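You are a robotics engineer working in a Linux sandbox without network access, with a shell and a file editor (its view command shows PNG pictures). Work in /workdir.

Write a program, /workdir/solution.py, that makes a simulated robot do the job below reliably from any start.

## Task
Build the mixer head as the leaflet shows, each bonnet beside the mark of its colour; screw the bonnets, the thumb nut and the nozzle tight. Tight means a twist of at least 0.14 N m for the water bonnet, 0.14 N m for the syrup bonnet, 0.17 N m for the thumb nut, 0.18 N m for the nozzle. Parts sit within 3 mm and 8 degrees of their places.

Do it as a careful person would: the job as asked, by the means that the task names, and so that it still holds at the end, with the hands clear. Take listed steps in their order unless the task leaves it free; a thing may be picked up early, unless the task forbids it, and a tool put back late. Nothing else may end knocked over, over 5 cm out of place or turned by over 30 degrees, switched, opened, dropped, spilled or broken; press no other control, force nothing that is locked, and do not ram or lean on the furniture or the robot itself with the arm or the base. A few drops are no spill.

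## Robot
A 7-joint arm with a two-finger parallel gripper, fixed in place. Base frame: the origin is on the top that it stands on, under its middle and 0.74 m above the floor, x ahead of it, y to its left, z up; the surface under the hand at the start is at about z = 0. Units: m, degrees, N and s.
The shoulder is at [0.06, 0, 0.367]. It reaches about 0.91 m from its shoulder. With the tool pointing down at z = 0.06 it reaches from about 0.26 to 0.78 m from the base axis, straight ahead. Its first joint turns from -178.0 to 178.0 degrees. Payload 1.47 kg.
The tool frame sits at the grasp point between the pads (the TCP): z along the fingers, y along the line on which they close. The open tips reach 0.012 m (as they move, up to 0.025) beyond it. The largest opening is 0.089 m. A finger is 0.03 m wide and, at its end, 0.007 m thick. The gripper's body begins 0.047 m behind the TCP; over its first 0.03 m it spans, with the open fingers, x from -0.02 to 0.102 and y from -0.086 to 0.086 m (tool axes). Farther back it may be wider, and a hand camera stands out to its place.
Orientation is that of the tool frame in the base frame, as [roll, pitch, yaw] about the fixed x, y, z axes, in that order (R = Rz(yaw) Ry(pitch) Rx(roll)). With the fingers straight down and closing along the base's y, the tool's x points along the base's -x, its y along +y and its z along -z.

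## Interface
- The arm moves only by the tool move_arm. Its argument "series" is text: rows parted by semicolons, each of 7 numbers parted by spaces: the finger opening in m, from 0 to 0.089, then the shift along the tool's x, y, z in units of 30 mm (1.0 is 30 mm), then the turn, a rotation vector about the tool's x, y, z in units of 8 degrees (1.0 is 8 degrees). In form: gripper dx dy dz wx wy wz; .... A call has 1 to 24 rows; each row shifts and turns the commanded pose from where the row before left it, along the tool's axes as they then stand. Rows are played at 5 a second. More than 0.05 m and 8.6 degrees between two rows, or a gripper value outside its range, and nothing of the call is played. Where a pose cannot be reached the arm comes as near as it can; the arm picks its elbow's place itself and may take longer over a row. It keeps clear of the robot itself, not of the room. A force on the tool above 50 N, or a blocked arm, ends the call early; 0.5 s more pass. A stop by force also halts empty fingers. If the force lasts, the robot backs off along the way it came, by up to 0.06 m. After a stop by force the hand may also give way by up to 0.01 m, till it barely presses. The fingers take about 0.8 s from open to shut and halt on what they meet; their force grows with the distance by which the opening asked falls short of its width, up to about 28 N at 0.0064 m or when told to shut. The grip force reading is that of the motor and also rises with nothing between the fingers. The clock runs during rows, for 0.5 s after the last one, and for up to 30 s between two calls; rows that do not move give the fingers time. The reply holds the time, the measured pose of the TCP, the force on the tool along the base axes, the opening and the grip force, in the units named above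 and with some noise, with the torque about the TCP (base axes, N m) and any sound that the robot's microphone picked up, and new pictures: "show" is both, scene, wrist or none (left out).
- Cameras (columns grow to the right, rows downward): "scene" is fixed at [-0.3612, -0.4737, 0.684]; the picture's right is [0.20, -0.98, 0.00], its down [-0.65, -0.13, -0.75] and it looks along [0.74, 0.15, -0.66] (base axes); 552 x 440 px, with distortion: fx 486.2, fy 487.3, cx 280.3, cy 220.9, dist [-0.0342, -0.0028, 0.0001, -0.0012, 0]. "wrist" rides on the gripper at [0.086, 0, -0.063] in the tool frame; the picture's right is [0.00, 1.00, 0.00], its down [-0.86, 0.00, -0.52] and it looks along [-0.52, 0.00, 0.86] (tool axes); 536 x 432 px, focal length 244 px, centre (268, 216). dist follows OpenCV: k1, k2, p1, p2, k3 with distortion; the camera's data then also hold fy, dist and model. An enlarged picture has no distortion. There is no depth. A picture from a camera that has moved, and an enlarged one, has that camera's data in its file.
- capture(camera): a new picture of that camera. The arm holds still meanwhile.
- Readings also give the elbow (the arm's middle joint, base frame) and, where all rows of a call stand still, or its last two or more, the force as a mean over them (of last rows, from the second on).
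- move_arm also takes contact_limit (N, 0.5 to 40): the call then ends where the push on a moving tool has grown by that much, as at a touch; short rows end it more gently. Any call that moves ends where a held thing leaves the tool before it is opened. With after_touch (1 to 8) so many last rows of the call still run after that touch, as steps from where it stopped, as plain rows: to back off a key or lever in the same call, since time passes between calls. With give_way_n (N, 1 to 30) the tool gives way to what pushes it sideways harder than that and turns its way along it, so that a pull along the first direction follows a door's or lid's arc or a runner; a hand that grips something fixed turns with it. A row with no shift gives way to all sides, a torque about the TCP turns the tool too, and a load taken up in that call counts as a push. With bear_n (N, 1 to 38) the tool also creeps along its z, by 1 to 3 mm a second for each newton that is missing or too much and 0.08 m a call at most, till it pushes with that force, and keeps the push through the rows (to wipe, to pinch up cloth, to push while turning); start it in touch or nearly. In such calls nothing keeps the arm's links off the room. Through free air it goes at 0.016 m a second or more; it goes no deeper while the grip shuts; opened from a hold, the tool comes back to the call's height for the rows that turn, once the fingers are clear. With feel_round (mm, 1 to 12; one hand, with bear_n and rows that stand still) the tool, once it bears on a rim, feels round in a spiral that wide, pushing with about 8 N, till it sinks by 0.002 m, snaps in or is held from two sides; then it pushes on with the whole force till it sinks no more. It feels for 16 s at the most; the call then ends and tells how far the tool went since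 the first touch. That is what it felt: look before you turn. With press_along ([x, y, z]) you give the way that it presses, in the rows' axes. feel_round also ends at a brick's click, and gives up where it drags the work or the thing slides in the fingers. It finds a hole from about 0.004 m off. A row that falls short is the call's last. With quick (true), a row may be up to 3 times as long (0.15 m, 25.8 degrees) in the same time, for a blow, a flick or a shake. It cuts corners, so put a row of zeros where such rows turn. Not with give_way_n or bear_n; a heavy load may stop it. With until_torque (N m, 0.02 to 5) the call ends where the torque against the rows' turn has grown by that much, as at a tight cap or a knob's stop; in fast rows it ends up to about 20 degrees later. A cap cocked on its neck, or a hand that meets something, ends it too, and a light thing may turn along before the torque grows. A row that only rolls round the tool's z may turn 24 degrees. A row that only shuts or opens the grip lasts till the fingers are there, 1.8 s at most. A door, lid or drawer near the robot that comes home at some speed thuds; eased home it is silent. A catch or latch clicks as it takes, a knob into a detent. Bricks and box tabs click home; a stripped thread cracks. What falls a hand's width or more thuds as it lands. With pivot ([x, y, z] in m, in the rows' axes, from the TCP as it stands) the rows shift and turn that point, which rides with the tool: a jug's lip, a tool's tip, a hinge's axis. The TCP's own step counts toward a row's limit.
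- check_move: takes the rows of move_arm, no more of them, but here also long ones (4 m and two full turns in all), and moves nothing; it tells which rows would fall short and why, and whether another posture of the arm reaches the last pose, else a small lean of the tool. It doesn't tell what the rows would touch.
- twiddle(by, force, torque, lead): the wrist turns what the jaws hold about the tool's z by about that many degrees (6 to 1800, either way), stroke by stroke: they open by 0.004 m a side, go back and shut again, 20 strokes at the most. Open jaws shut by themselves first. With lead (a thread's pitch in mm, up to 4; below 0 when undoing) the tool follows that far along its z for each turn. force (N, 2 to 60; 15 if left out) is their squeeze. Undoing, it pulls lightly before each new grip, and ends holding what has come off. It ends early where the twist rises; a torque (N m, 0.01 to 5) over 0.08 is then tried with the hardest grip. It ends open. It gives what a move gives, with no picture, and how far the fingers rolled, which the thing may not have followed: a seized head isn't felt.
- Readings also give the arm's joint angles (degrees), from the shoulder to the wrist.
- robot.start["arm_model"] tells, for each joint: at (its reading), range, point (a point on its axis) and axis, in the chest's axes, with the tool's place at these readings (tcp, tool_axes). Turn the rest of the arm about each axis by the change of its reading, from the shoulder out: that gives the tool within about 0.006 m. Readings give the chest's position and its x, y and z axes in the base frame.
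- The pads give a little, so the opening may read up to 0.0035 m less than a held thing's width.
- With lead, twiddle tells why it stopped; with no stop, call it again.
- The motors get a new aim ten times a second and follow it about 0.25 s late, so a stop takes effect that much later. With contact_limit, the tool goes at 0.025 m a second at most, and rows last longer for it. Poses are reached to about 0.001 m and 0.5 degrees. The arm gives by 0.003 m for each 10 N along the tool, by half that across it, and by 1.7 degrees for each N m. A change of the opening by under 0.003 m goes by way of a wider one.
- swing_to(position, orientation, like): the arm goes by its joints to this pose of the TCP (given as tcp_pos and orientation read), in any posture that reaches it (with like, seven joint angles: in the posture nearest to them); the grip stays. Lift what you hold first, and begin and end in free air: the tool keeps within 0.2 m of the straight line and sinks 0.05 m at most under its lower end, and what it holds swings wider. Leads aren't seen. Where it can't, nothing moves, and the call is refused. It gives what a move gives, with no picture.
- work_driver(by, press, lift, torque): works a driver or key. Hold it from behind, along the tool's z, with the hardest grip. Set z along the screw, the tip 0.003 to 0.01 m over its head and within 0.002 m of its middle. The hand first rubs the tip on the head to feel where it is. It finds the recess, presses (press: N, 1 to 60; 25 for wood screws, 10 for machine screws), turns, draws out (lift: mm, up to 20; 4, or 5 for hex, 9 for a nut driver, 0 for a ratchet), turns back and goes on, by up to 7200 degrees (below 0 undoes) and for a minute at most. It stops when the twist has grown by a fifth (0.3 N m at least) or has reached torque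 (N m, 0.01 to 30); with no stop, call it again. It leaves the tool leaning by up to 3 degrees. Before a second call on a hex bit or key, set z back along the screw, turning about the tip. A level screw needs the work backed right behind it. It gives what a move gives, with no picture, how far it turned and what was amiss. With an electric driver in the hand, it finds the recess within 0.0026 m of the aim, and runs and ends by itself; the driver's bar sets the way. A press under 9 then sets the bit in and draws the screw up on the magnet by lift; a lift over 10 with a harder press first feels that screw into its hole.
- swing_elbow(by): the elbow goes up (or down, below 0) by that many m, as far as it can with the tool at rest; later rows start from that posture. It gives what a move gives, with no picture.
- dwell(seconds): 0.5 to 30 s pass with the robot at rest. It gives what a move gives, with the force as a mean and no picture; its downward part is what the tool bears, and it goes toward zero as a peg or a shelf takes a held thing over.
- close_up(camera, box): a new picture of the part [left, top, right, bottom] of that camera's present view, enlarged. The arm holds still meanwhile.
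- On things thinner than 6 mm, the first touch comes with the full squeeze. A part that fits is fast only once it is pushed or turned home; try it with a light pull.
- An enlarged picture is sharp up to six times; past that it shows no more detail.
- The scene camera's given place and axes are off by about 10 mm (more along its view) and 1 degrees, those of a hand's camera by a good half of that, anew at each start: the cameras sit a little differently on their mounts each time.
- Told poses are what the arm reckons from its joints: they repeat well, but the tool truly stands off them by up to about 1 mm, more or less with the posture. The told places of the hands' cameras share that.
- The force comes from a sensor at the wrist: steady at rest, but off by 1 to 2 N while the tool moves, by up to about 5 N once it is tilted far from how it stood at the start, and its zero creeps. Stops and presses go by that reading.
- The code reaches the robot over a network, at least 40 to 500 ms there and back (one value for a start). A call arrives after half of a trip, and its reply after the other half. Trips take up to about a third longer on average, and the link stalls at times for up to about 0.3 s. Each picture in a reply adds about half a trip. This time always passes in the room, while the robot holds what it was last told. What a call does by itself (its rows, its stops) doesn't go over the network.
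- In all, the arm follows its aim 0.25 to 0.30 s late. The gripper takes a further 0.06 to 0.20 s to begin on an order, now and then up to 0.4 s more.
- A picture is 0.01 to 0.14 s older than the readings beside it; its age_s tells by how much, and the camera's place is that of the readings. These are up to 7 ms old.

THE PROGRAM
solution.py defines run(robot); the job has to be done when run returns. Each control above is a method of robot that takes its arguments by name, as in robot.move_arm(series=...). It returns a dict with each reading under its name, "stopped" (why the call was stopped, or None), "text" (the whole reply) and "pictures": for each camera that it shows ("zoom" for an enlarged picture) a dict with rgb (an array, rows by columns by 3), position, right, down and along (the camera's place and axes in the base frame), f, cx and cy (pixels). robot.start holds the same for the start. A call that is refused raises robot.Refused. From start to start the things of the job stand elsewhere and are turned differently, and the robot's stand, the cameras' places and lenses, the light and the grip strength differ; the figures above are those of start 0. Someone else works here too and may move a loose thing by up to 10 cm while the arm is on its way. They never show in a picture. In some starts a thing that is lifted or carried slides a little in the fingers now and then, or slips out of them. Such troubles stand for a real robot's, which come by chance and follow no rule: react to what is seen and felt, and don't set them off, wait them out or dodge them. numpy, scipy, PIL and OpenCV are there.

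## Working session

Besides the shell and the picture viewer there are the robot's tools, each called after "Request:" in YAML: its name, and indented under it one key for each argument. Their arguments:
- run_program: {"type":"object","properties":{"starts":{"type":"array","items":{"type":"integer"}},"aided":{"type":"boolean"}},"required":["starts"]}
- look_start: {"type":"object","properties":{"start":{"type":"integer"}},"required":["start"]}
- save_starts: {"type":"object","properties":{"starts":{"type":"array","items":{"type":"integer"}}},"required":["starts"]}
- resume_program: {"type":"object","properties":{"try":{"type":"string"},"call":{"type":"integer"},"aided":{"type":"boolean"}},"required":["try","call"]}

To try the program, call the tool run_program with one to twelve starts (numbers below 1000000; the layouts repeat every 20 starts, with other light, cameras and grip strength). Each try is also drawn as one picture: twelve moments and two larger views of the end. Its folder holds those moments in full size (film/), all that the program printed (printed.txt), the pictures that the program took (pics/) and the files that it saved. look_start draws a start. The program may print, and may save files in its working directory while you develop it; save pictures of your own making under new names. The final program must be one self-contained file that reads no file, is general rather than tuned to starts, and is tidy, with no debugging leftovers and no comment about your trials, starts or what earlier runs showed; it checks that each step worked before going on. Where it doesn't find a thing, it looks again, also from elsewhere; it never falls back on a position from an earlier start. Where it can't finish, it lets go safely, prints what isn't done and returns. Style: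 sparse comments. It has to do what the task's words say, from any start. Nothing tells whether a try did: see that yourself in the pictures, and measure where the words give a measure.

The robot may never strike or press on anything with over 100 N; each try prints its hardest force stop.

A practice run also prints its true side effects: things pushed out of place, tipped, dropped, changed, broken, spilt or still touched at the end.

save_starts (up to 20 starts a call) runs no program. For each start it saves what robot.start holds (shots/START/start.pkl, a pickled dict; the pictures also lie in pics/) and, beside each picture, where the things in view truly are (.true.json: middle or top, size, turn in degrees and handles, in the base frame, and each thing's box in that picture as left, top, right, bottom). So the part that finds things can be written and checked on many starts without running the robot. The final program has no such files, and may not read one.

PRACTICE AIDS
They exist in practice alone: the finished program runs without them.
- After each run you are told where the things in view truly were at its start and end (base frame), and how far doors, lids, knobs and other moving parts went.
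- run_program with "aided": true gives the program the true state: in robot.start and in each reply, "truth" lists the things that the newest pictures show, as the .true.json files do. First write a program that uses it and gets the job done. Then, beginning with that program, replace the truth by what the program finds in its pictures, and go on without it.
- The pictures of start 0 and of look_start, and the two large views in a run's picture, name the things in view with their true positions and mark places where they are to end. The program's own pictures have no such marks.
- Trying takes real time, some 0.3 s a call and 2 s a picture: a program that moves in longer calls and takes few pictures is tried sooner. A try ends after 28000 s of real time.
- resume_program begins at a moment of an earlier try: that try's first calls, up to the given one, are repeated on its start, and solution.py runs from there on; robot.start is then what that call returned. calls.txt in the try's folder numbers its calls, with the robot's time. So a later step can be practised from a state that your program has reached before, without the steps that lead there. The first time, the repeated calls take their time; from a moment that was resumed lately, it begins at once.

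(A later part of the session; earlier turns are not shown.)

```bash
cd /workdir; ls runs/020_start1002 runs/020_start1002/film; ls runs/020_start1002/pics | wc -l; grep -n "left the tool" runs/020_start100*/calls.txt | cut -c1-300; head -c 1500 runs/020_start1002/calls.txt
```

```text
runs/020_start1002:
calls.txt
film
film.png
pics
printed.txt
solution.py

runs/020_start1002/film:
00_0s.png
01_55s.png
02_78s.png
03_115s.png
04_162s.png
05_234s.png
06_293s.png
07_418s.png
08_598s.png
09_777s.png
10_861s.png
11_977s.png
402
1 2.2 s swing_to
2 2.3 s close_up
3 5.7 s swing_to
4 5.7 s close_up
5 8.6 s swing_to
6 8.7 s close_up
7 11.5 s swing_to
8 11.5 s close_up
9 14.3 s swing_to
10 14.3 s close_up
11 16.7 s swing_to
12 16.8 s close_up
13 18.7 s swing_to
14 18.8 s close_up
15 21.0 s swing_to
16 21.0 s close_up
17 23.6 s swing_to
18 23.6 s close_up
19 25.9 s swing_to
20 26.0 s close_up
21 27.8 s swing_to
22 27.9 s close_up
23 29.1 s swing_to
24 29.2 s close_up
25 31.1 s swing_to
26 31.2 s close_up
27 32.6 s swing_to
28 32.6 s close_up
29 55.2 s swing_to
30 55.3 s close_up
31 57.4 s swing_to
32 57.5 s close_up
33 60.1 s swing_to
34 60.4 s close_up
35 64.3 s swing_to
36 64.4 s close_up
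37 66.7 s swing_to
38 66.7 s close_up
39 70.7 s swing_to
40 70.8 s close_up
41 73.3 s swing_to
42 73.4 s close_up
43 75.1 s swing_to
44 75.2 s close_up
45 75.8 s close_up
46 77.6 s move_arm
47 78.5 s move_arm
48 81.6 s swing_to
49 82.6 s move_arm
50 83.6 s move_arm
51 83.7 s close_up
52 84.6 s move_arm
53 87.2 s move_arm
54 88.6 s move_arm
55 89.8 s move_arm
56 91.1 s move_arm
57 92.1 s move_arm
58 95.1 s move_arm
59 96.8 s move_arm
60 99.0 s swing_to
61 99.1 s close_up
62 102.7 s swing_to
63 102.8 s close_up
64 103.4 s close_up
65 104.6 s move_arm
66 108.2 s swing_to
67 109.2 s move_arm
68 110.2 s move_arm
69 110.3 s close_up
70 111.2 s move_arm
71 113.8 s move_arm
72 115.2 s move_arm
73 116.5 s move_arm
74 119.7 s move_arm
75 119.8 s close_up
76 121.1 s move_arm
77 122.8 s swing_to
78 123.6 s move_arm
79 125.2 s move_
```

View /workdir/runs/020_start1002/film.png

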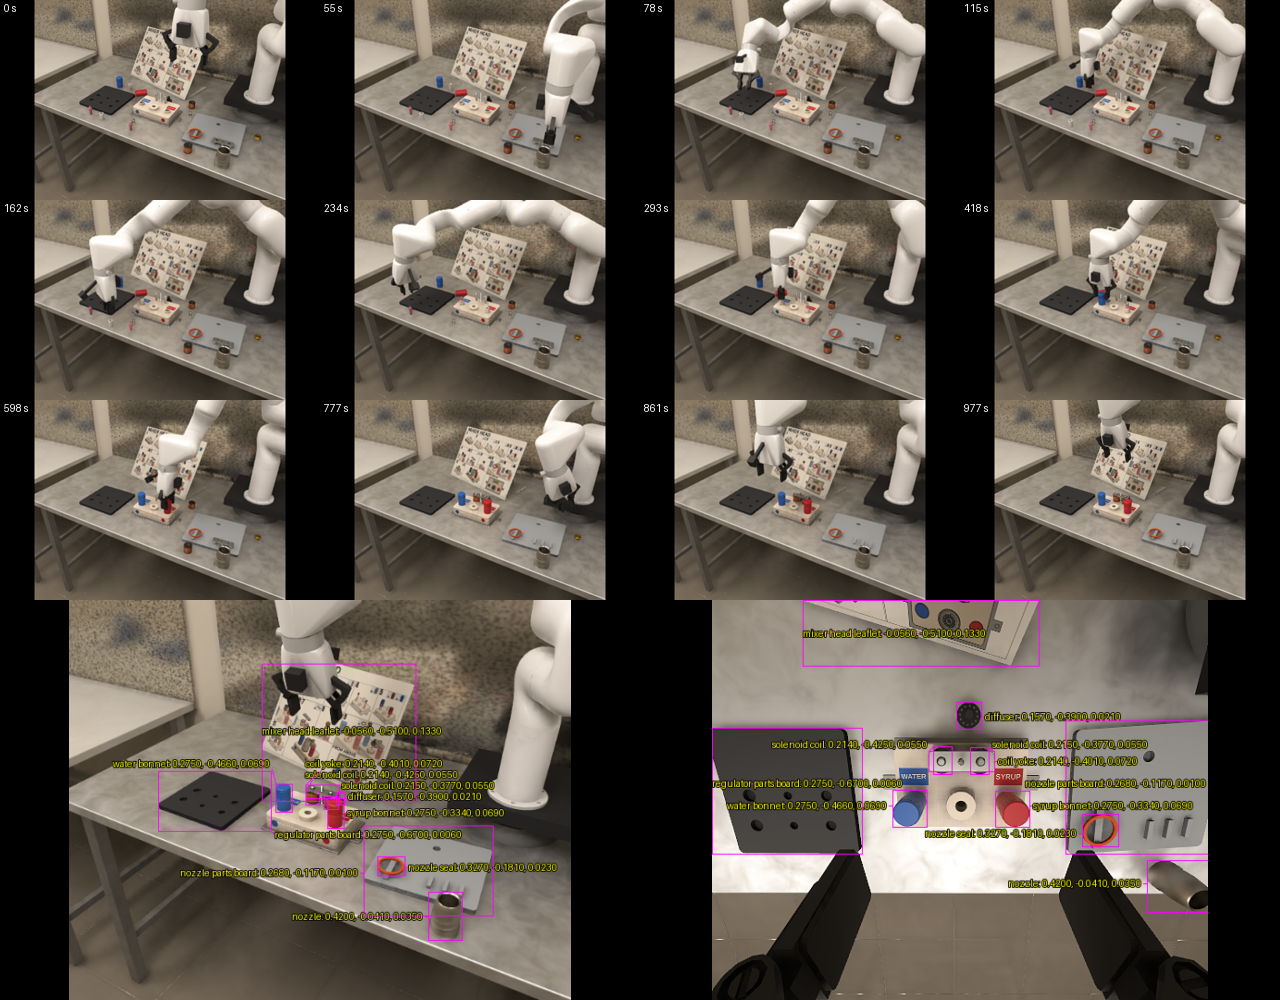

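```bash
cd /workdir && awk '$2>755 && $2<815' runs/020_start1002/calls.txt | tr '\n' ';'; ls runs/020_start1002/pics | tail -100 | tr '\n' ' '; f=$(ls runs/020_start1002/pics/*.json | tail -1); cat $f; echo; sed -n 1130,1330p solution.py
```

```text
439 757.2 s move_arm;440 757.3 s close_up;441 758.5 s move_arm;442 761.0 s swing_to;443 762.6 s move_arm;444 762.7 s close_up;445 763.1 s close_up;446 764.0 s move_arm;447 767.4 s move_arm;448 769.4 s move_arm;449 770.7 s move_arm;450 773.9 s move_arm;451 774.0 s close_up;452 776.9 s swing_to;453 776.9 s close_up;454 779.3 s swing_to;455 779.4 s close_up;456 780.1 s close_up;457 781.4 s move_arm;458 785.0 s swing_to;459 786.0 s move_arm;460 788.0 s move_arm;461 788.1 s close_up;462 789.0 s move_arm;463 791.6 s move_arm;464 793.0 s move_arm;465 794.8 s move_arm;466 798.0 s move_arm;467 798.1 s close_up;468 799.5 s move_arm;469 802.1 s swing_to;470 803.1 s move_arm;471 804.7 s move_arm;472 805.9 s swing_to;473 805.9 s close_up;474 809.9 s swing_to;475 810.0 s close_up;476 811.4 s swing_to;477 811.5 s close_up;478 813.3 s swing_to;479 813.4 s close_up;555_zoom.json 555_zoom.png 557_zoom.json 557_zoom.png 559_zoom.json 559_zoom.png 561_zoom.json 561_zoom.png 563_zoom.json 563_zoom.png 565_zoom.json 565_zoom.png 568_zoom.json 568_zoom.png 570_zoom.json 570_zoom.png 572_zoom.json 572_zoom.png 574_zoom.json 574_zoom.png 576_zoom.json 576_zoom.png 579_zoom.json 579_zoom.png 584_zoom.json 584_zoom.png 586_zoom.json 586_zoom.png 588_zoom.json 588_zoom.png 590_zoom.json 590_zoom.png 592_zoom.json 592_zoom.png 594_zoom.json 594_zoom.png 596_zoom.json 596_zoom.png 598_zoom.json 598_zoom.png 600_zoom.json 600_zoom.png 602_zoom.json 602_zoom.png 604_zoom.json 604_zoom.png 606_zoom.json 606_zoom.png 609_zoom.json 609_zoom.png 611_zoom.json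 611_zoom.png 613_zoom.json 613_zoom.png 615_zoom.json 615_zoom.png 617_zoom.json 617_zoom.png 619_zoom.json 619_zoom.png 621_zoom.json 621_zoom.png 623_zoom.json 623_zoom.png 625_zoom.json 625_zoom.png 627_zoom.json 627_zoom.png 629_zoom.json 629_zoom.png 631_zoom.json 631_zoom.png 633_zoom.json 633_zoom.png 635_zoom.json 635_zoom.png 637_zoom.json 637_zoom.png 639_zoom.json 639_zoom.png 641_zoom.json 641_zoom.png 643_zoom.json 643_zoom.png 645_zoom.json 645_zoom.png 647_zoom.json 647_zoom.png 650_zoom.json 650_zoom.png 652_zoom.json 652_zoom.png 654_zoom.json 654_zoom.png 656_zoom.json 656_zoom.png 659_zoom.json 659_zoom.png 665_zoom.json 665_zoom.png {"position": [0.2125, -0.1189, 0.3317], "right": [0.6653, 0.6244, 0.4092], "down": [0.5867, -0.7763, 0.2307], "along": [0.4617, 0.0866, -0.8828], "f": 453.6, "cx": 269.3, "cy": 251.8, "age_s": 0.03}
            for joints in self.lifted(self.arm.joints, height):
                self.heed(self.arm.swing(joints))
        elif pose is not self.arm.aim:
            self.heed(self.arm.line(pose))

    def clear_route(self, finish, choices):
        """Postures for swings that pass over everything to the finish, or None; the choices begin with the plainest."""
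        start = self.arm.joints
        ways = [[np.r_[via[0], ALOFT, via[6]] for share in shares for via in [start + share * (finish - start)]]
                for shares in ([], [0.5], [0], [1], [0, 1])]
        ways += [[via] for via in (start + finish) / 2 + DETOURS if ((via > JOINT_LOW) & (via < JOINT_HIGH)).all()]
        for route in [way + [finish] for way in ways[choices]]:
            joints = np.vstack([between(a, b) for a, b in zip([start] + route, route)])
            poses = forward(joints)[0]
            if self.lowest(poses).min() > OVERHEAD:
                room = self.room(poses, self.balls(), joints=joints)
                need = np.minimum(*[room[end] - MM + 0.15 * gap(poses, poses[end]) for end in (0, -1)])
                if (room >= np.minimum(need, 0.018)).all():
                    return route
        return None

    def travel(self, goal):
        """Goes up as far as needed, swings over and comes down."""
        finish, refusals = posture(goal)[0][0], 0
        for height in (0, 0.14, 0.18, 0.23, 0.3, 0.4):
            above = self.raised(goal, height)
            over = (self.lifted(finish, height) + [finish], goal) if above is None else (list(posture(above)[0]), above)
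            for lift, (tail, end) in ((0, ([finish], goal)), (0, over), (height, ([finish], goal)), (height, over)):
                if refusals > 3:
                    break
                self.rise(lift)
                route = self.clear_route(tail[0], slice(refusals, 1 if lift < 0.15 else 5 if lift < 0.35 else None))
                if route:
                    route += tail[1:]
                    try:
                        stopped = next(filter(None, (self.arm.swing(joints, end if joints is route[-1] else None) for joints in route)), None)
                    except Trouble:
                        refusals += 1
                        continue
                    self.heed(stopped)
                    return None if end is goal else self.descend(goal)
        self.spoilt.append(goal)
        raise Trouble("no clear way")

    def descend(self, goal):
        """Comes straight down, feeling its way where loose things could stand."""
        low, way = OVERHEAD - self.lowest(goal), self.arm.aim[:3, 3] - goal[:3, 3]
        if way[2] > low + 0.005:
            self.heed(self.arm.line(moved(goal, way * max(low, 0) / way[2]), step=0.02))
        if low > 0:
            self.heed(self.arm.line(goal, step=0.005, contact_limit=8))

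    def heed(self, stopped):
        if stopped:
            raise Trouble(f"the arm was stopped: {stopped}")

    def sight(self, target, distance, slant=0, toward=None, roll=None, thing=None):
        """A free pose whose camera looks at the target, about slant degrees off the vertical."""
        yaw, pitch, side, scale = grid(span(0, 340, 20), (-30, -15, 0, 15, 27, 42, 57), (-25, 0, 25), (1, 1.25)).T
        R = about("z", yaw) @ DOWN @ about("y", pitch) @ about("x", side)
        look = R @ self.seat[:3, :3] @ unit(np.array([0, -0.08, 1]))
        poses = frame(R, target - look * (distance * scale)[:, None] - R @ self.seat[:3, 3])
        joints, reached = posture(poses)
        cost = ((angle(look, -UP) - slant) / 15) ** 2 + 6 * (scale - 1) + (joints[:, 4] / 70) ** 2
        cost += np.abs((joints - self.arm.joints) * [1.5, 1.5, 0, 1, 1, 1, 0.8]).max(1) / 60
        cost += 10 * self.mishaps(poses)
        reached &= self.lowest(poses) > OVERHEAD + 0.01
        if toward is not None:
            cost += (angle(-look * [1, 1, 0], toward) / 40) ** 2
        if roll is not None:
            cost += ((joints[:, 6] - roll) / 20) ** 2 + (side / 20) ** 2
        order = np.flatnonzero(reached)[np.argsort(cost[reached])]
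        best = np.inf, None
        for i in order[:150]:
            if cost[i] < best[0] and self.room(poses[i:i + 1], self.balls(), joints=joints[i:i + 1])[0] > 0.02:
                if thing:
                    eye = (poses[i] @ self.seat)[:3, 3]
                    cost[i] += 25 * hidden(apply(thing.pose, thing.kind.flesh), eye, self.solids([thing])).mean()
                best = min(best, (cost[i], i))
        if best[1] is None:
            raise Trouble("no place to look from")
        return poses[best[1]]

    def shoot(self, points, least=0.0):
        """An enlarged picture that holds the points."""
        lens = self.native
        pixels = Lens(self.arm.pose @ self.seat, lens.f, lens.middle, lens.size).project(points)
        low, high = pixels.min(0), pixels.max(0)
        half = lens.size / 2 * np.clip(max(((high - low) / lens.size).max(), least), 1 / 6, 0.95)
        middle = np.clip((low + high) / 2, half, lens.size - half)
        box = np.clip(np.r_[middle - half, middle + half], 0, np.tile(lens.size, 2))
        try:
            picture = self.robot.close_up(camera="wrist", box=box.tolist())["pictures"]["zoom"]
        except self.robot.Refused as refusal:
            raise Trouble(f"no picture: {refusal}")
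        picture = dict(picture, position=picture["position"] - self.drift)
        tool = camera_pose(picture) @ inverse(lens.pose)
        view = View(picture, self.mount, finger_solids(tool, self.arm.opening))
        view.tool, view.aim = tool, self.arm.aim
        return view

    def tie(self, views):
        """The camera's told places stand a little off the poses that the arm is sent to; takes that out of the views."""
        terms = np.vstack([np.hstack([np.eye(3), view.told[:3, :3]]) for view in views] + [0.7 * np.eye(3, 6)])
        gaps = np.concatenate([view.told[:3, 3] - view.aim[:3, 3] for view in views] + [-0.7 * self.drift])
        drift, arm = np.linalg.lstsq(terms, gaps, rcond=None)[0].reshape(2, 3)
        R = Rotation.from_matrix([view.aim[:3, :3].T @ view.told[:3, :3] for view in views]).mean().as_matrix()
        self.native.pose, self.drift = frame(R, R @ arm), self.drift + drift
        for view in views:
            view.told = moved(view.told, -drift)

    def around(self, point, radius):
        """Corners of a square that faces the camera."""
        axes = (self.arm.pose @ self.seat)[:3, :2]
        return point + grid((-radius, radius), (-0.8 * radius, 0.8 * radius)) @ axes.T


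def leaflet_zone(body):
    """Where the leaflet may stand, till it has been seen."""
    return [block(body, (-360, 360), (170 + 0.4 * z, 600), (z, z + 55)) for z in range(0, 270, 55)]


def wall(body):
    """The wall behind the leaflet and the robot."""
    return block(body, (-1500, 1500), (max(430, inverse(body)[1, 3] / MM + 150), 1500), (0, 1500))


# ---------------------------------------------------------------- knowing where everything is

LEAD, SURE = 0.26, 0.56
BENCH_EDGE = -0.208
HOLE_FLOOR = 0.004


def overlaps(kind, pose, solids):
    return np.mean(clearance(apply(pose, kind.flesh)[:, None], 0, solids) < 2 * MM) > 0.25


def wide_cues(views):
    return [Cues(view, view.onto(view.middle, 0.02)) for view in views]


def needed(kind):
    """The merit that a part has at the least in a close view."""
    return 0.33 if kind is SPRING else 0.38 if kind is NOZZLE else 0.48 if kind in PLAIN else 0.54


class Finder(Cell):
    def __init__(self, robot):
        super().__init__(robot)
        self.supports, self.holes, self.phantoms = [], [], []

    def find_body(self):
        for camera in ("wrist", "scene"):
            found = find_labels(View(self.robot.start["pictures"][camera]))
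            if found:
                return found[1]
        here = self.arm.pose[:3, 3]
        for bearing, out in grid((0, 25, -25, 50, -50), (0.5, 0.4)):
            spot = about("z", heading(here) + bearing) @ [out, 0, 0]
            self.travel(self.sight(spot, 0.48, 10))
            found = find_labels(self.shoot(spot[None], 0.7))
            if found:
                return found[1]
        raise Trouble("the valve body was not found")

    def calibrate(self):
        """Finds the body, and with it how the hand camera really sits; gives the views that it used."""
        self.body = self.find_body()
        self.furniture = [block(self.body, (-520, 520), (-250, 250), (0, 95)), wall(self.body)] + leaflet_zone(self.body)
        sign = np.sign(self.arm.joints[6]) or 1
        views = []
        for roll, distance, slant in ((135, 0.31, 12), (45, 0.26, 31), (-45, 0.24, 40), (-135, 0.27, 31),
                                      (0, 0.3, 10), (90, 0.33, 20), (-90, 0.33, 20)):
            middle = apply(self.body, np.array([0, 0, DECK * MM]))
            try:
                self.travel(self.sight(middle, distance, slant, roll=sign * roll))
            except Trouble:
                continue
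            views.append(self.shoot(self.around(middle, 0.135 if views else 0.19)))
            found = find_labels(views[-1])
            if found and len(views) == 1:
                self.body = found[1]
            if len(views) >= 4 and self.refit(views):
                return views
        raise Trouble("the valve body could not be measured")

    def refit(self, views):
        """Measures the camera's seat and the body's pose anew from those of the views that show the labels."""
        shown = [(view, found[0]) for view in views for found in [find_labels(view)] if found and gap(found[1], self.body) < 0.04]
        mount, body, miss = fit_mount(*zip(*shown), self.body) if len(shown) >= 4 else (None, None, np.inf)
        if miss < 0.6:
            self.mount, self.body = mount, body
        for view in views:
            view.pose = view.told @ self.mount
        return miss < 0.6

    def views_of(self, spots, distance, slant, toward=None):
        """Wide views of the spots, as far as they can be had."""
        views = []
        for spot in spots:
```

```bash
cd /workdir && python3 - <<'EOF'
import glob,json,os
from PIL import Image,ImageDraw
fs=sorted(glob.glob('runs/020_start1002/pics/*_zoom.png'))
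# picture order = order of close_up calls
calls=[l.split() for l in open('runs/020_start1002/calls.txt')]
cu=[c for c in calls if c[3]=='close_up']
print(len(fs),len(cu))
sel=[(c,f) for c,f in zip(cu,fs) if 775<float(c[1])<816]
W=Image.new('RGB',(4*400,2*322))
for i,(c,f) in enumerate(sel[:8]):
    j=json.load(open(f.replace('.png','.json')))
    print(c[0],c[1],j['position'],j['along'])
    im=Image.open(f).resize((400,322)); ImageDraw.Draw(im).text((4,4),c[0]+' '+c[1],fill='yellow'); W.paste(im,(i%4*400,i//4*322))
W.save('tmp/a.png')
EOF
```

```text
199 199
453 776.9 [0.1885, -0.1039, 0.2161] [0.166, 0.6088, -0.7757]
455 779.4 [0.2724, 0.1368, 0.2409] [-0.2425, -0.303, -0.9216]
456 780.1 [0.2725, 0.1363, 0.2409] [-0.2437, -0.3016, -0.9218]
461 788.1 [0.3322, 0.0668, 0.1258] [-0.7062, -0.1445, -0.693]
467 798.1 [0.3323, 0.0667, 0.1262] [-0.705, -0.1441, -0.6944]
473 805.9 [0.2612, -0.4837, 0.2728] [-0.261, 0.4466, -0.8558]
475 810.0 [0.1435, -0.3372, 0.2723] [0.3983, -0.3333, -0.8546]
477 811.5 [0.1434, -0.3373, 0.2723] [0.3984, -0.3329, -0.8547]
```

View /workdir/tmp/a.png

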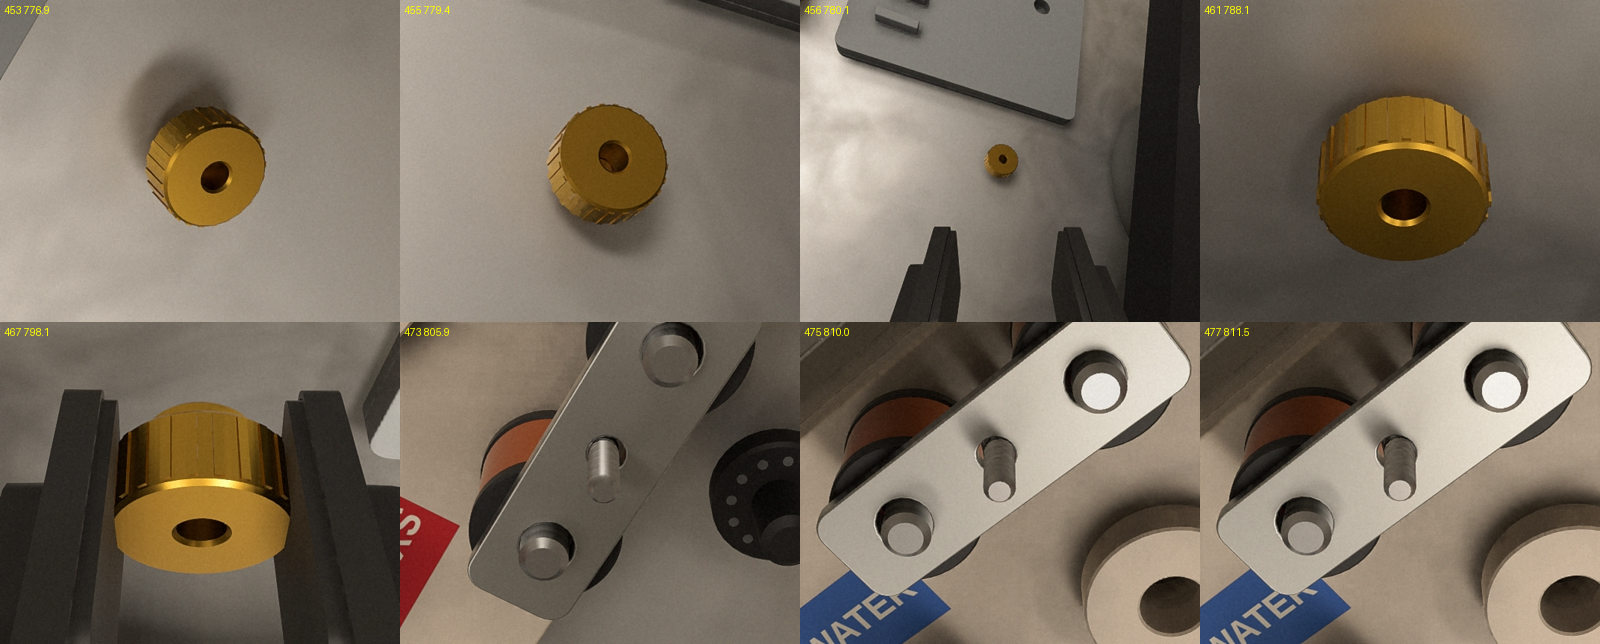

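```bash
cd /workdir && cat dev/rec.py; ls runs | grep -E "^01[5-9]" | wc -l; grep -c "left the tool\|has left the fingers" runs/01[5-9]_*/trace.txt | grep -v ":0"; cat dev/st.py
```

```text
import pickle as _pk, time as _tm, traceback as _tb
_LOG=[]; _TXT=[]
def trace(*a,**k):
    if a[0] is None: return
    with np.printoptions(precision=2,suppress=True,linewidth=250):
        _TXT.append('[%d p%d %.0fs] '%(_Rec.calls,_Rec.pics,_Rec.t)+' '.join(('%.2f'%x if isinstance(x,float) else str(x)) for x in a))
    if k: _LOG.append(('data',a[0],k,_Rec.pics))
class _Rec:
    calls=0; pics=0; t=0.0
    def __init__(s,r): s._r=r; s.start=r.start; s.Refused=r.Refused; _LOG.append(('start',{k:v for k,v in r.start.items() if k!='pictures'}))
    def __getattr__(s,n):
        def f(**k):
            t=_tm.time(); _Rec.calls+=1
            try: r=getattr(s._r,n)(**k)
            except s.Refused as e: _LOG.append(('refused',n,k,str(e))); trace('REFUSED',n,e); raise
            if r.get('pictures'): _Rec.pics+=1
            _Rec.t=r.get('time_s',_Rec.t); s.truth=r.get('truth',getattr(s,'truth',None))
            _LOG.append(('call',n,k,{a:b for a,b in r.items() if a!='pictures'},{c:{a:b for a,b in p.items() if a!='rgb'} for c,p in (r.get('pictures') or {}).items()},_Rec.pics,_tm.time()-t))
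            if r.get('stopped'): trace('   stop:',r['stopped'][:150])
            return r
        return f
_run=run
def run(robot):
    t=_tm.time(); c=_tm.process_time()
    try: _run(_Rec(robot))
    except Exception: trace(_tb.format_exc()); print(_tb.format_exc()[-600:])
    finally:
        print('real %.0f cpu %.0f pics %d'%(_tm.time()-t,_tm.process_time()-c,_Rec.pics))
        _pk.dump(_LOG,open('log.pkl','wb')); open('trace.txt','w').write('\n'.join(_TXT)+'\n')
47
runs/015_start100/trace.txt:2
runs/015_start110/trace.txt:4
runs/017_start100/trace.txt:2
runs/017_start104/trace.txt:2
runs/017_start107/trace.txt:2
runs/017_start111/trace.txt:2
runs/017_start114/trace.txt:2
runs/017_start117/trace.txt:2
runs/018_start105/trace.txt:2
runs/019_start200/trace.txt:4
runs/019_start215/trace.txt:2
"""st.py RUN from to : calls with joints"""
from load import *
import sys
r=Run(sys.argv[1]); k=0
for l in r.log:
    if l[0] in('call','refused'):
        k+=1
        if int(sys.argv[2])<=k<=int(sys.argv[3]):
            if l[0]=='refused': print(k,'REF',np.round(l[2]['like']),np.array(l[2]['position']))
            elif 'tcp_pos' in l[3]:
                s=l[3]; T=frame(Rotation.from_euler('xyz',s['orientation'],degrees=True).as_matrix(),s['tcp_pos'])
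                print(k,l[1][:5],(T[:3,3]*1000).round(1),'tilt %.0f'%angle(T[:3,2],-UP),np.round(s['joint angles']).astype(int),'w%.1f'%(s['opening']*1000),np.array(s['wrist_force']).round(),(s['stopped'] or '')[8:70])
```

```bash
cd /workdir && sed -n 1330,1700p solution.py
```

```text
        for spot in spots:
            try:
                self.travel(self.sight(spot, distance, slant, toward))
                views.append(self.shoot(self.around(spot, 0.2)))
            except Trouble:
                continue
        return views

    def survey(self, shift=0.0, slant=10, toward=None):
        """Views of the whole bench."""
        spots = apply(self.body, grid(span(-0.38, 0.38, 0.19) + shift, (-0.1, 0.11), [0.02]))
        order = np.argsort(heading(spots - SHOULDER))
        order = order[::-1] if self.arm.joints[0] > heading(self.body[:3, 3]) else order
        return self.views_of(spots[order], 0.34, slant, toward)

    def furnish(self, views):
        """Finds the boards and the leaflet; tells whether all of them showed."""
        cues = wide_cues(views)
        self.supports, self.holes, complete = body_solids(self.body)[:3], [], True
        for board, darkness in ((BLACK_BOARD, 0.2), (GREY_BOARD, -0.2)):
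            score, pose = find_flat(board, cues, self.body, (-0.2, 0.2), span(0, 357.5, 2.5), darkness)
            complete &= score > 0.22 + max(darkness, 0)
            if score > 0.22 + max(darkness, 0):
                self.supports += board.solids(pose)
                self.holes += [(apply(pose, np.array([x, y, 0]) * MM), r * MM) for x, y, r in board.holes]
        score, pose = find_flat(LEAFLET, cues, self.body, (0.13, 0.4), span(-30, 30, 1), 0)
        leaflet = LEAFLET.solids(pose) if score > 0.25 else leaflet_zone(self.body)
        self.furniture = self.supports + body_solids(self.body)[3:] + leaflet + [wall(self.body)]
        return complete and score > 0.25

    def ground(self, points, kind):
        """The points at the height at which a part would rest there."""
        points = points * [1, 1, 0]
        for solid in sorted(self.supports, key=lambda solid: solid.top):
            points[solid.distance(points * [1, 1, 0] + UP * (solid.top - MM)) < MM, 2] = solid.top
        for middle, radius in self.holes:
            play = radius - np.hypot(*kind.shape.hull[kind.shape.hull[:, 2] < 8 * MM, :2].T).max()
            if play > 0:
                points[np.linalg.norm((points - middle)[:, :2], axis=1) < play + 2 * MM, 2] = HOLE_FLOOR
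        return points

    def locate(self, kind, cues, spot, reach, turns=None):
        """The best merit and pose of a part at rest near the spot."""
        turns = turns or kind.rests()
        for across in (span(-reach, reach, max(2 * MM, reach / 11)), span(-4 * MM, 4 * MM, MM)):
            places = self.ground(spot + grid(across, across, [0]), kind)
            score, pose = best_pose(kind, cues, [(R, places + UP * kind.depth(R)) for R in turns])
            spot = apply(pose, kind.shape.middle)
            turns = [about("z", aside) @ pose[:3, :3] for aside in (0, -4, 4)]
        return score, pose

    def vacant(self, kind, pose):
        """Whether a part can be there, for all that is known of the other things."""
        solids = [solid for solid in self.solids() if solid not in self.supports or solid.top > 0.03]
        middle = apply(pose, kind.shape.middle)
        known = any(kind is sort and np.linalg.norm(middle - place) < 0.008 for sort, place in self.phantoms)
        return not known and not overlaps(kind, pose, solids)

    def missing(self, kinds=KINDS):
        return [kind for kind in kinds if sum(thing.kind is kind for thing in self.things) < kind.count]

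    def candidates(self, kind, cues):
        """The most promising places for a part."""
        xs, ys = span(-0.56, 0.56, 0.005), span(BENCH_EDGE + 0.018, 0.32, 0.005)
        spots = self.ground(apply(self.body, grid(xs, ys, [0])), kind) + UP * min(kind.shape.height / 2, 1.3 * kind.shape.radius)
        total, weight = 0, 0.3
        for cue in cues:
            pixels = cue.project(spots)
            total, weight = total + cue.inside(pixels) * sample(cue.promise(kind), pixels), weight + cue.inside(pixels)
        promise = (total / weight).reshape(len(xs), len(ys)).astype(np.float32)
        peaks = np.flatnonzero((promise == cv2.dilate(promise, np.ones((5, 5)))) & (promise > 3e-5))
        peaks = peaks[np.argsort(-promise.ravel()[peaks])]
        return spots[peaks[clearance(spots[peaks, None], 0, self.solids()) > 0]][:12 if kind in PLAIN else 7]

    def find(self, cues):
        """Adds the missing parts that the views show, the well-coloured ones first."""
        boards = [solid for solid in self.supports[3:]] + [drum(frame(p=middle), 0, 0, r / MM + 1, BOARD, BOARD + 1) for middle, r in self.holes]
        for group in (KINDS[:-4], KINDS[-4:-2], KINDS[-2:]):
            for cue in cues:
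                cue.mask((boards if SPRING in group else []) + [solid for solid in self.solids() if solid not in boards])
            found = []
            for kind in self.missing(group):
                for spot in self.candidates(kind, cues):
                    shown = watchers(cues, spot, kind.shape.radius, self.solids())
                    if shown:
                        found.append((*self.locate(kind, shown, spot, max(0.022, kind.shape.radius) if kind in PLAIN else 0.014), kind))
            for score, pose, kind in sorted(found, key=lambda entry: -entry[0]):
                if score > LEAD and self.missing([kind]) and self.vacant(kind, pose):
                    self.things.append(Thing(kind, pose, score > SURE))

    def close_cues(self, thing, views):
        """Fine cues of a part, with the things that may stand before it."""
        screen = [solid for solid in self.solids([thing]) if solid.distance(thing.middle[None])[0] < 0.09 and solid.top > 0.013]
        return [Cues(view, thing.middle, FINE, screen) for view in views]

    def measure(self, thing, views):
        """The merit and the pose of a part in close views; it may have shifted, tipped over or be leaning on something."""
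        kind, shape, cues = thing.kind, thing.kind.shape, self.close_cues(thing, views)
        rested, rest = self.locate(kind, cues, thing.middle, 0.012)
        spins = 12, 12, 6 * (abs(rest[2, 2]) < 0.9 or kind is YOKE)
        score, pose = max((climb(kind, cues, start, np.eye(3), (3, 3, 3), spins) for start in (rest, thing.pose)), key=lambda entry: entry[0])
        if score < 1.15 * rested + 0.02:
            score, pose, slack = rested, rest, (1.5, 1.5, 0.2, 0.3, 0.3, 3)
        else:
            slack = 1.5, 1.5, 1.5, 3, 3, 3
        return score, pose if kind is SPRING else fit_pose(shape, pose, views, cues[0].screen, np.eye(3), slack)

    def close_views(self, thing):
        """Two close views of a part from different sides."""
        axis = thing.pose[:3, 2] * [1, 1, 0]
        toward, views = about("z", 30) @ axis if np.linalg.norm(axis) > 0.5 else None, []
        for _ in range(2):
            self.travel(self.sight(thing.middle, 0.2, 30, toward, thing=thing))
            views.append(self.shoot(self.around(thing.middle, thing.kind.size + 0.022)))
            toward = (thing.middle - views[-1].eye) * [1, 1, 0]
        return views

    def buried(self, thing, pose):
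        """The share of a part that would lie within the bench or other things."""
        flesh = apply(pose, thing.kind.flesh)
        inside = (clearance(flesh[:, None], 0, self.solids([thing])) < -MM) | (flesh[:, 2] < -MM)
        for middle, radius in self.holes:
            inside &= np.linalg.norm((flesh - middle)[:, :2], axis=1) > radius + MM
        return inside.mean()

    def forget(self, thing):
        self.things.remove(thing)
        self.phantoms.append((thing.kind, thing.middle))

    def inspect(self, thing, strictness=0.8):
        """Measures a part from close by, and forgets it if it is not there; tells whether it is."""
        score, pose = self.measure(thing, self.close_views(thing))
        twins = [solid for other in self.things if other is not thing and other.kind is thing.kind for solid in other.solids()]
        sunk = thing.balls(pose)[:, 2].min() < -3.5 * MM or thing.kind is SPRING and self.buried(thing, pose) > 0.06 and score < 0.45
        thing.sure = score > needed(thing.kind) * strictness and not overlaps(thing.kind, pose, twins) and not sunk
        if thing.sure:
            thing.pose, thing.faint = pose, score < 1.2 * needed(thing.kind)
        else:
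            self.forget(thing)
        return thing.sure

    def loose(self):
        return [thing for thing in self.things if not thing.fitted and thing is not self.held]

    def doubt(self, cues):
        """Marks the parts that do not show where they should."""
        for thing in self.loose():
            shown = watchers(cues, thing.middle, thing.kind.size, self.solids([thing]), least=0.95)
            if shown and climb(thing.kind, shown, thing.pose, np.eye(3), (3, 3, 0), (0, 0, 0), (1, 0.5))[0] < 0.55 * needed(thing.kind):
                thing.sure = False

    def review(self, views, strictness=1.0):
        """Brings what is known up to date with wide views."""
        self.doubt(wide_cues(views))
        for _ in range(5):
            if self.missing():
                self.find(wide_cues(views))
            if all([self.inspect(thing, strictness) for thing in self.loose() if not thing.sure]):
                break

    def hunt(self, kinds, near=None):
        """Looks for missing parts round a place, then over the whole bench from one side after another."""
        searches = [] if near is None else [lambda: self.views_of([near], 0.32, 8) + self.views_of([near], 0.34, 28, near - SHOULDER)]
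        searches += [lambda: self.survey(0.05), lambda: self.survey(0.0, 28, -self.body[:3, 1]), lambda: self.survey(-0.05, 28, self.body[:3, 1])]
        for search, strictness in zip(searches, (1, 0.9, 0.8, 0.8)):
            if self.missing(kinds):
                self.phantoms = self.phantoms if strictness > 0.85 else []
                self.review(search(), strictness)

    def explore(self):
        """Finds the body, the boards, the leaflet and the parts."""
        close, views = self.calibrate(), self.survey()
        self.tie(close + views)
        self.refit(close + views)
        if not self.furnish(views):
            views += self.survey(0.08, 20)
            self.furnish(views)
        self.review(views)
        self.hunt(KINDS)


# ---------------------------------------------------------------- choosing grips

GAP = 0.005
LIFT = 0.06


def pad_share(hold, grips):
    """How much of the band lies on the pads, as a share of what is enough, and how far off their middle.
    Where they reach only just past it, it counts for less."""
    shares = []
    for beside in (2.5, -2.5, 1.3, -1.3, 0, 0):
        p = apply(inverse(grips), hold.band + [beside * MM, 0, 0]) / MM
        x, back = np.abs(p[..., 0]), tip_depth(hold.width) / MM - p[..., 2]
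        on = (np.hypot(np.maximum(x - 10, 0), np.maximum(4.3 - back, 0)) < 4) & (back < 38)
        shares.append(np.minimum(on.mean(1) / hold.enough, 1))
    return np.minimum(shares[::2], shares[1::2]).mean(0), np.abs((p[..., 0] * on).sum(1)) / np.maximum(on.sum(1), 1)


def grips_of(kind, hold, lean):
    """Tool poses in the part's frame, the fingers leaning by so many degrees from its axis, and a cost for each."""
    R = hold.axes @ DOWN @ about("y", lean)
    depths = span(-16, 30, 1) if lean else np.r_[span(-12, 0, 1), span(0.3, 3.3, 0.5), span(4, 30, 1)]
    offsets = span(0, 28, 2) if isinstance(kind.shape, Plate) else np.array([0, 4, 8, 12, 17])
    across, deep = grid(np.r_[offsets, -offsets[1:]], depths).T * MM
    grips = frame(R, hold.band.mean(0) - np.stack([across, 0 * deep, tip_depth(hold.width) - deep], 1) @ R.T)
    share, aside = pad_share(hold, grips)
    balls = hand_balls(hold.width + 4 * MM)
    good = (share > 0.35) & (clearance(apply(grips, balls[:, :3]), balls[:, 3], kind.shape.solids(np.eye(4))) > MM / 2)
    cost = 8 * (1 - share) ** 2 + 2 * (1 - share) + (aside / 9) ** 2 + (abs(lean) / 40) ** 2 + 0.3 * bool(lean) + np.abs(deep)
    order = np.flatnonzero(good)[np.argsort(cost[good], kind="stable")]
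    return grips[order], cost[order]


def spun(shape, poses):
    """All the poses that differ from these only by a spin that does not matter."""
    return np.concatenate([pose @ frame(about("z", shape.spins)) for pose in poses])


class Stop:
    """A pose of the hand at a part or at its place, with the way straight out of it."""

    def __init__(self, cost, tool, part, way, hold):
        self.cost, self.tool, self.part, self.way, self.hold = cost, tool, part, way, hold


class Planner(Finder):
    def __init__(self, robot):
        super().__init__(robot)
        self.crowded = []

    def strain(self, tools, thing):
        """A cost for having the hand at these poses, round the part; infinite where it cannot be."""
        cost = np.full(len(tools), np.inf)
        joints, reached = posture(tools)
        live = np.flatnonzero(reached)
        for opening, arm in ((thing.hold.width + 2 * GAP, True), (thing.hold.width, False)):
            if len(live):
                room = self.room(tools[live], hand_balls(opening), but=[thing], joints=joints[live] if arm else None, limit=3 * MM)
                live, room = live[room > 0.55 * MM], room[room > 0.55 * MM]
        if len(live):
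            tools, joints = tools[live], joints[live]
            above = self.room(moved(tools, 6 * MM * UP), hand_balls(thing.hold.width + 2 * GAP), [thing], joints, 6 * MM)
            margin = np.minimum(joints - JOINT_LOW, JOINT_HIGH - joints).min(1)
            cost[live] = (1.2 * (1 - room / (3 * MM)) ** 2 + 4 * (1 - above / (6 * MM)) ** 2 + 6 * tools[:, 2, 1] ** 2
                          + np.maximum(1 - margin / 20, 0) + (joints[:, 4] / 90) ** 2 + (joints[:, 6] / 400) ** 2
                          + 4 * self.mishaps(tools))
        return cost

    def way_out(self, tool, part, thing, rise):
        """A free straight way for the hand and the part; straight up by rise from a seat."""
        back = -tool[:3, 2]
        ways = [UP * rise] if rise else [LIFT * unit(way) for way in (UP, UP + back, back + 0.2 * UP) if unit(way)[2] > 0.2]
        steps = np.linspace(0, 1, 13)
        for way in ways:
            tools = np.array([moved(tool, step * way) for step in steps])
            joints, reached = posture(tools)
            if reached.all() and np.abs(np.diff(joints, axis=0)).max() < 8:
                balls = hand_balls(thing.hold.width + 2 * GAP)
                own = clearance(apply(tools, balls[:, :3]), balls[:, 3], thing.kind.shape.solids(part))
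                room = np.minimum(own, self.room(tools, balls, [thing], joints))
                load = thing.balls(inverse(tool) @ part)
                free = np.ones(1) if rise else clearance(apply(tools, load[:, :3]), 0, self.solids([thing]))
                if room.min() >= min(room[0] - 0.1 * MM, 2 * MM) and free.min() >= min(free[0] - MM, -1.5 * MM):
                    return way
        return None

    def possible(self, thing, parts, grips):
        """A quick test, by reach and by a few points of the hand, of which grips may serve at one of the part's poses."""
        tools = spun(thing.kind.shape, parts)[None] @ grips[:, None]
        ends = [grips[:, 2, 3].argmin(), 0, grips[:, 2, 3].argmax()]
        tools = tools[:, posture(tools[ends])[1].reshape(3, -1).any(0)]
        if not tools.size:
            return np.zeros(len(grips), bool)
        balls = hand_balls(thing.hold.width)
        balls = balls[(balls[:, 3] > 0.02) | (np.abs(np.abs(balls[:, 0]) - 13.9 * MM) < 1e-5)]
        points = apply(tools.reshape(-1, 4, 4), balls[:, :3])
        room = np.minimum(clearance(points, balls[:, 3], self.solids([thing]), MM), (points[..., 2] - balls[:, 3]).min(1))
        return (room > MM / 2).reshape(len(grips), -1).any(1)

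    def stops(self, thing, parts, grips, rise=0):
        """For each grip a lower bound of its cost at any of the part's poses, and a function that gives its best stop."""
        parts = spun(thing.kind.shape, parts)
        tools = parts[None] @ grips[:, None]
        costs = self.strain(tools.reshape(-1, 4, 4), thing).reshape(len(grips), -1)

        def best(i):
            for j in np.argsort(costs[i])[:6]:
                way = self.way_out(tools[i, j], parts[j], thing, rise) if costs[i, j] < np.inf else None
                if way is not None:
                    return Stop(costs[i, j], tools[i, j], parts[j], way, thing.hold)
            return None

        return costs.min(1), best

    def transfer(self, thing, targets, rise=0):
        """The best grip that serves both where the part is and at a target: the stop at the part, and the whole cost."""
        shape = thing.kind.shape
        sources = [thing.pose] + [turned_over(shape, thing.pose)] * thing.kind.two_way
        sources = [levelled(shape, source) for source in sources]
        choice, least = None, np.inf
        for lean in thing.hold.leans:
            grips, costs = grips_of(thing.kind, thing.hold, lean)
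            if len(grips) and costs[0] + 0.5 < least:
                live = self.possible(thing, sources, grips)
                live[live] = live.any() and self.possible(thing, targets, grips[live])
                for batch in np.array_split(np.flatnonzero(live), live.sum() // 12 + 1)[:6]:
                    if len(batch) and costs[batch[0]] + 0.5 < least:
                        taking, take = self.stops(thing, sources, grips[batch])
                        putting, put = self.stops(thing, targets, grips[batch], rise)
                        bounds = costs[batch] + taking + putting
                        for k in np.argsort(bounds)[:4]:
                            first = take(k) if bounds[k] < least else None
                            second = first and put(k)
                            if second and costs[batch[k]] + first.cost + second.cost < least:
                                choice, least = first, costs[batch[k]] + first.cost + second.cost
        return choice, least

    def free_spots(self, thing):
        """Places on the bare bench with room round them, the handiest first."""
        spots = apply(self.body, grid(span(-0.42, 0.42, 0.015), span(-0.17, 0.17, 0.015), [0]))
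        room = clearance(spots[:, None] + [[0, 0, 0.01], [0, 0, 0.09]], 0, self.solids([thing]), 0.09) - thing.kind.shape.radius
        out = np.linalg.norm((spots - SHOULDER)[:, :2], axis=1)
        cost = -room / 0.02 + ((out - 0.45) / 0.13) ** 4 + np.linalg.norm(spots - self.body[:3, 3], axis=1) / 0.3
        cost += 3 * (np.linalg.norm((spots - thing.middle)[:, :2], axis=1) < 0.04)
        cost += sum(20 * (np.linalg.norm((spots - place)[:, :2], axis=1) < 0.07) for place in self.crowded)
        chosen = []
        for spot in spots[room > 0.012][np.argsort(cost[room > 0.012])]:
            if len(chosen) < 4 and all(np.linalg.norm(spot - other) > 0.08 for other in chosen):
                chosen.append(spot)
        return chosen

    def resting(self, thing, spot, upright):
        """The part standing at a spot, or lying there with its top toward the robot; from its head, also the other way."""
        shape = thing.kind.shape
        if upright or isinstance(shape, Plate):
            return [flat(*spot[:2], yaw) for yaw in ((0, 45, 90, 135) if isinstance(shape, Plate) else (0,))]
        asides = (0, 50, -50) + (100, -100, 180) * bool(thing.pose[2, 2] < -0.5)
        turns = [about("z", heading(SHOULDER - spot) + aside) @ about("y", 90) for aside in asides]
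        return [frame(R, spot + UP * shape.radius - R @ shape.middle) for R in turns]

    def seating(self, seat):
        """The pose at which a part is let go at its seat, and how far above that it hovers."""
        height = seat.rest + seat.drop
        return [seat.pose(height)], (max(seat.entry + 9, 64) - height) * MM

    def plan(self, thing, seat):
        """The stop at which to take the part, and where to put it down on the way: None where it goes straight in."""
        thing.hold, spots = thing.kind.holds[0], self.free_spots(thing)
        direct, least = (None, np.inf) if seat is None else self.transfer(thing, *self.seating(seat))
        best = direct, None
        for (upright, drop), thing.hold in itertools.product(((True, 0), (False, 0), (False, 6)), thing.kind.holds):
            extra = (4 if upright else 9) + 2 * drop + (thing.hold is not thing.kind.holds[0]) + 3 * thing.moves
            for spot in spots if least > extra + 2 else ():
                targets = self.resting(thing, spot + drop * MM * UP, upright)
                stop, cost = self.transfer(thing, targets)
                if cost + extra < least:
                    best, least = (stop, targets), cost + extra
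                if cost < 5:
                    break
        return best


# ---------------------------------------------------------------- handling the parts

STROKE = 220


class Handler(Planner):
    def __init__(self, robot):
        super().__init__(robot)
```

```bash
cd /workdir/dev && cat > t41.py <<'EOF'
"""slip-outs in logs: call kind, tcp before/after, where found"""
import glob,pickle,sys,numpy as np,re
np.set_printoptions(precision=3,suppress=True,linewidth=200)
for d in sorted(sum([glob.glob('../runs/%s_*'%r) for r in sys.argv[1:]],[])):
    try: log=pickle.load(open(d+'/log.pkl','rb'))
    except Exception: continue
    calls=[l for l in log if l[0] in('call','refused')]
    last={}; kind=None; k=0; prev=None
    for i,l in enumerate(log):
        if l[0]=='data' and l[1] in('hover','hold'): kind=l[2]['kind']
        if l[0] in('call','refused'): k+=1
        if l[0]=='call' and 'tcp_pos' in l[3]:
            if 'left the tool' in (l[3]['stopped'] or ''):
                p=np.array(l[3]['tcp_pos']); q=np.array(prev['tcp_pos'])
                nxt=[m for m in log[i:] if m[0]=='data' and m[1] in('hover','seated') and m[2]['kind']==kind]
                f=nxt[0][2]['pose'][:3,3] if nxt else np.full(3,np.nan)
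                print(d[8:],k,kind,l[1][:5],'dt %.1f'%(l[3]['time_s']-prev['time_s']),q,'->',p,'goal',np.array(l[2].get('position',[])),'found',f,'tilt %.0f'%np.degrees(np.arccos(nxt[0][2]['pose'][2,2])) if nxt else '', l[3]['stopped'][:20], '|', l[3].get('sound',''))
            if l[1]!='close_up': prev=l[3]
EOF
python3 t41.py 015 017 018 019; python3 - <<'EOF'
import pickle
log=pickle.load(open('/workdir/runs/019_start200/log.pkl','rb'))
for l in log:
    if l[0]=='call' and 'left the tool' in (l[3]['stopped'] or ''): print(l[3]['text'][:900]); print(l[3].keys())
EOF
```

```text
015_start100 104 piston move_ dt 2.3 [-0.015 -0.266  0.051] -> [-0.014 -0.266  0.11 ] goal [] found [-0.015 -0.267  0.   ] tilt 0 stopped in row 6: th | 
015_start110 244 water bonnet move_ dt 2.0 [ 0.375 -0.473  0.115] -> [ 0.376 -0.473  0.141] goal [] found [ 0.382 -0.488  0.044] tilt 0 stopped in row 1: th | 
015_start110 399 yoke move_ dt 1.6 [ 0.097 -0.214  0.107] -> [ 0.098 -0.215  0.107] goal [] found [ 0.099 -0.216  0.021] tilt 4 stopped in row 1: th | 
017_start100 526 nozzle move_ dt 1.0 [ 0.335 -0.155  0.14 ] -> [ 0.337 -0.156  0.15 ] goal [] found [ 0.334 -0.155  0.   ] tilt 0 stopped in row 1: th | 
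017_start104 372 yoke move_ dt 3.5 [ 0.514 -0.665  0.046] -> [ 0.514 -0.666  0.103] goal [] found [ 0.52 -0.67  0.02] tilt 0 stopped in row 12: t | 
017_start107 439 thumb nut swing dt 2.6 [ 0.866 -0.148  0.14 ] -> [ 0.537 -0.167  0.183] goal [ 0.515 -0.153  0.18 ] found [ 0.552 -0.164  0.07 ] tilt 0 the held thing left  | 
017_start111 393 yoke swing dt 2.2 [0.04  0.353 0.14 ] -> [0.366 0.262 0.18 ] goal [0.364 0.264 0.18 ] found [0.35  0.264 0.066] tilt 0 the held thing left  | 
017_start114 511 seal swing dt 0.7 [0.368 0.077 0.14 ] -> [0.368 0.077 0.14 ] goal [0.55  0.129 0.14 ] found [0.353 0.092 0.018] tilt 12 the held thing left  | 
017_start117 155 piston swing dt 2.1 [0.598 0.279 0.141] -> [0.569 0.288 0.13 ] goal [0.532 0.31  0.14 ] found [0.588 0.471 0.   ] tilt 0 the held thing left  | 
018_start105 220 piston move_ dt 3.8 [ 0.151 -0.343  0.091] -> [ 0.15  -0.343  0.14 ] goal [] found [ 0.147 -0.343  0.006] tilt 85 stopped in row 2: th | 
019_start200 188 spring swing dt 2.5 [ 0.358 -0.061  0.14 ] -> [ 0.466 -0.275  0.117] goal [ 0.466 -0.275  0.116] found [ 0.463 -0.273  0.064] tilt 6 the held thing left  | 
019_start200 361 coil move_ dt 4.3 [ 0.578 -0.415  0.035] -> [ 0.577 -0.415  0.094] goal [] found [ 0.569 -0.409  0.   ] tilt 0 stopped in row 13: t | 
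019_start215 506 seal swing dt 2.3 [0.652 0.404 0.138] -> [0.509 0.315 0.141] goal [0.478 0.296 0.14 ] found [0.535 0.182 0.   ] tilt 0 the held thing left  | 
time_s: 328.6
tcp_pos: [0.4661, -0.2754, 0.1167]
orientation: [179.9, -0.2, -29.7]
wrist_force: [-0.4, -0.1, 0.3]
torque: [0.02, -0.07, 0.0]
opening: 0.0
gripper_force: 21.8
joint angles: [-33.6, 24.0, -0.5, 124.1, 0.3, 31.7, -4.6]
elbow: [0.199, -0.0931, 0.613]
chest position: [-0.0, -0.0, 0.3671]
chest axes: [[1.0, 0.0, 0.0], [0.0, 1.0, 0.0], [0.0, 0.0, 1.0]]
stopped: the held thing left the tool; the commanded pose is now the measured one
dict_keys(['stopped', 'text', 'time_s', 'tcp_pos', 'orientation', 'wrist_force', 'torque', 'opening', 'gripper_force', 'joint angles', 'elbow', 'chest position', 'chest axes', 'truth'])
time_s: 738.9
tcp_pos: [0.5774, -0.4148, 0.0941]
orientation: [-180.0, -0.2, -34.3]
wrist_force: [0.2, 0.4, 0.4]
torque: [-0.06, 0.02, -0.02]
opening: 0.0
gripper_force: 20.4
joint angles: [-38.0, 54.9, -1.0, 73.5, 1.0, 51.5, -4.9]
elbow: [0.272, -0.1671, 0.493]
joints allow a turn about the tool's z of: [200.0, -190.0]
chest position: [-0.0, -0.0, 0.3671]
chest axes: [[1.0, 0.0, 0.0], [0.0, 1.0, 0.0], [0.0, 0.0, 1.0]]
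stopped in row 13: the held thing left the tool; the commanded pose is now the measured one
dict_keys(['stopped', 'text', 'time_s', 'tcp_pos', 'orientation', 'wrist_force', 'torque', 'opening', 'gripper_force', 'joint angles', 'elbow', "joints allow a turn about the tool's z of", 'chest position', 'chest axes', 'stopped in row 13', 'truth'])
```

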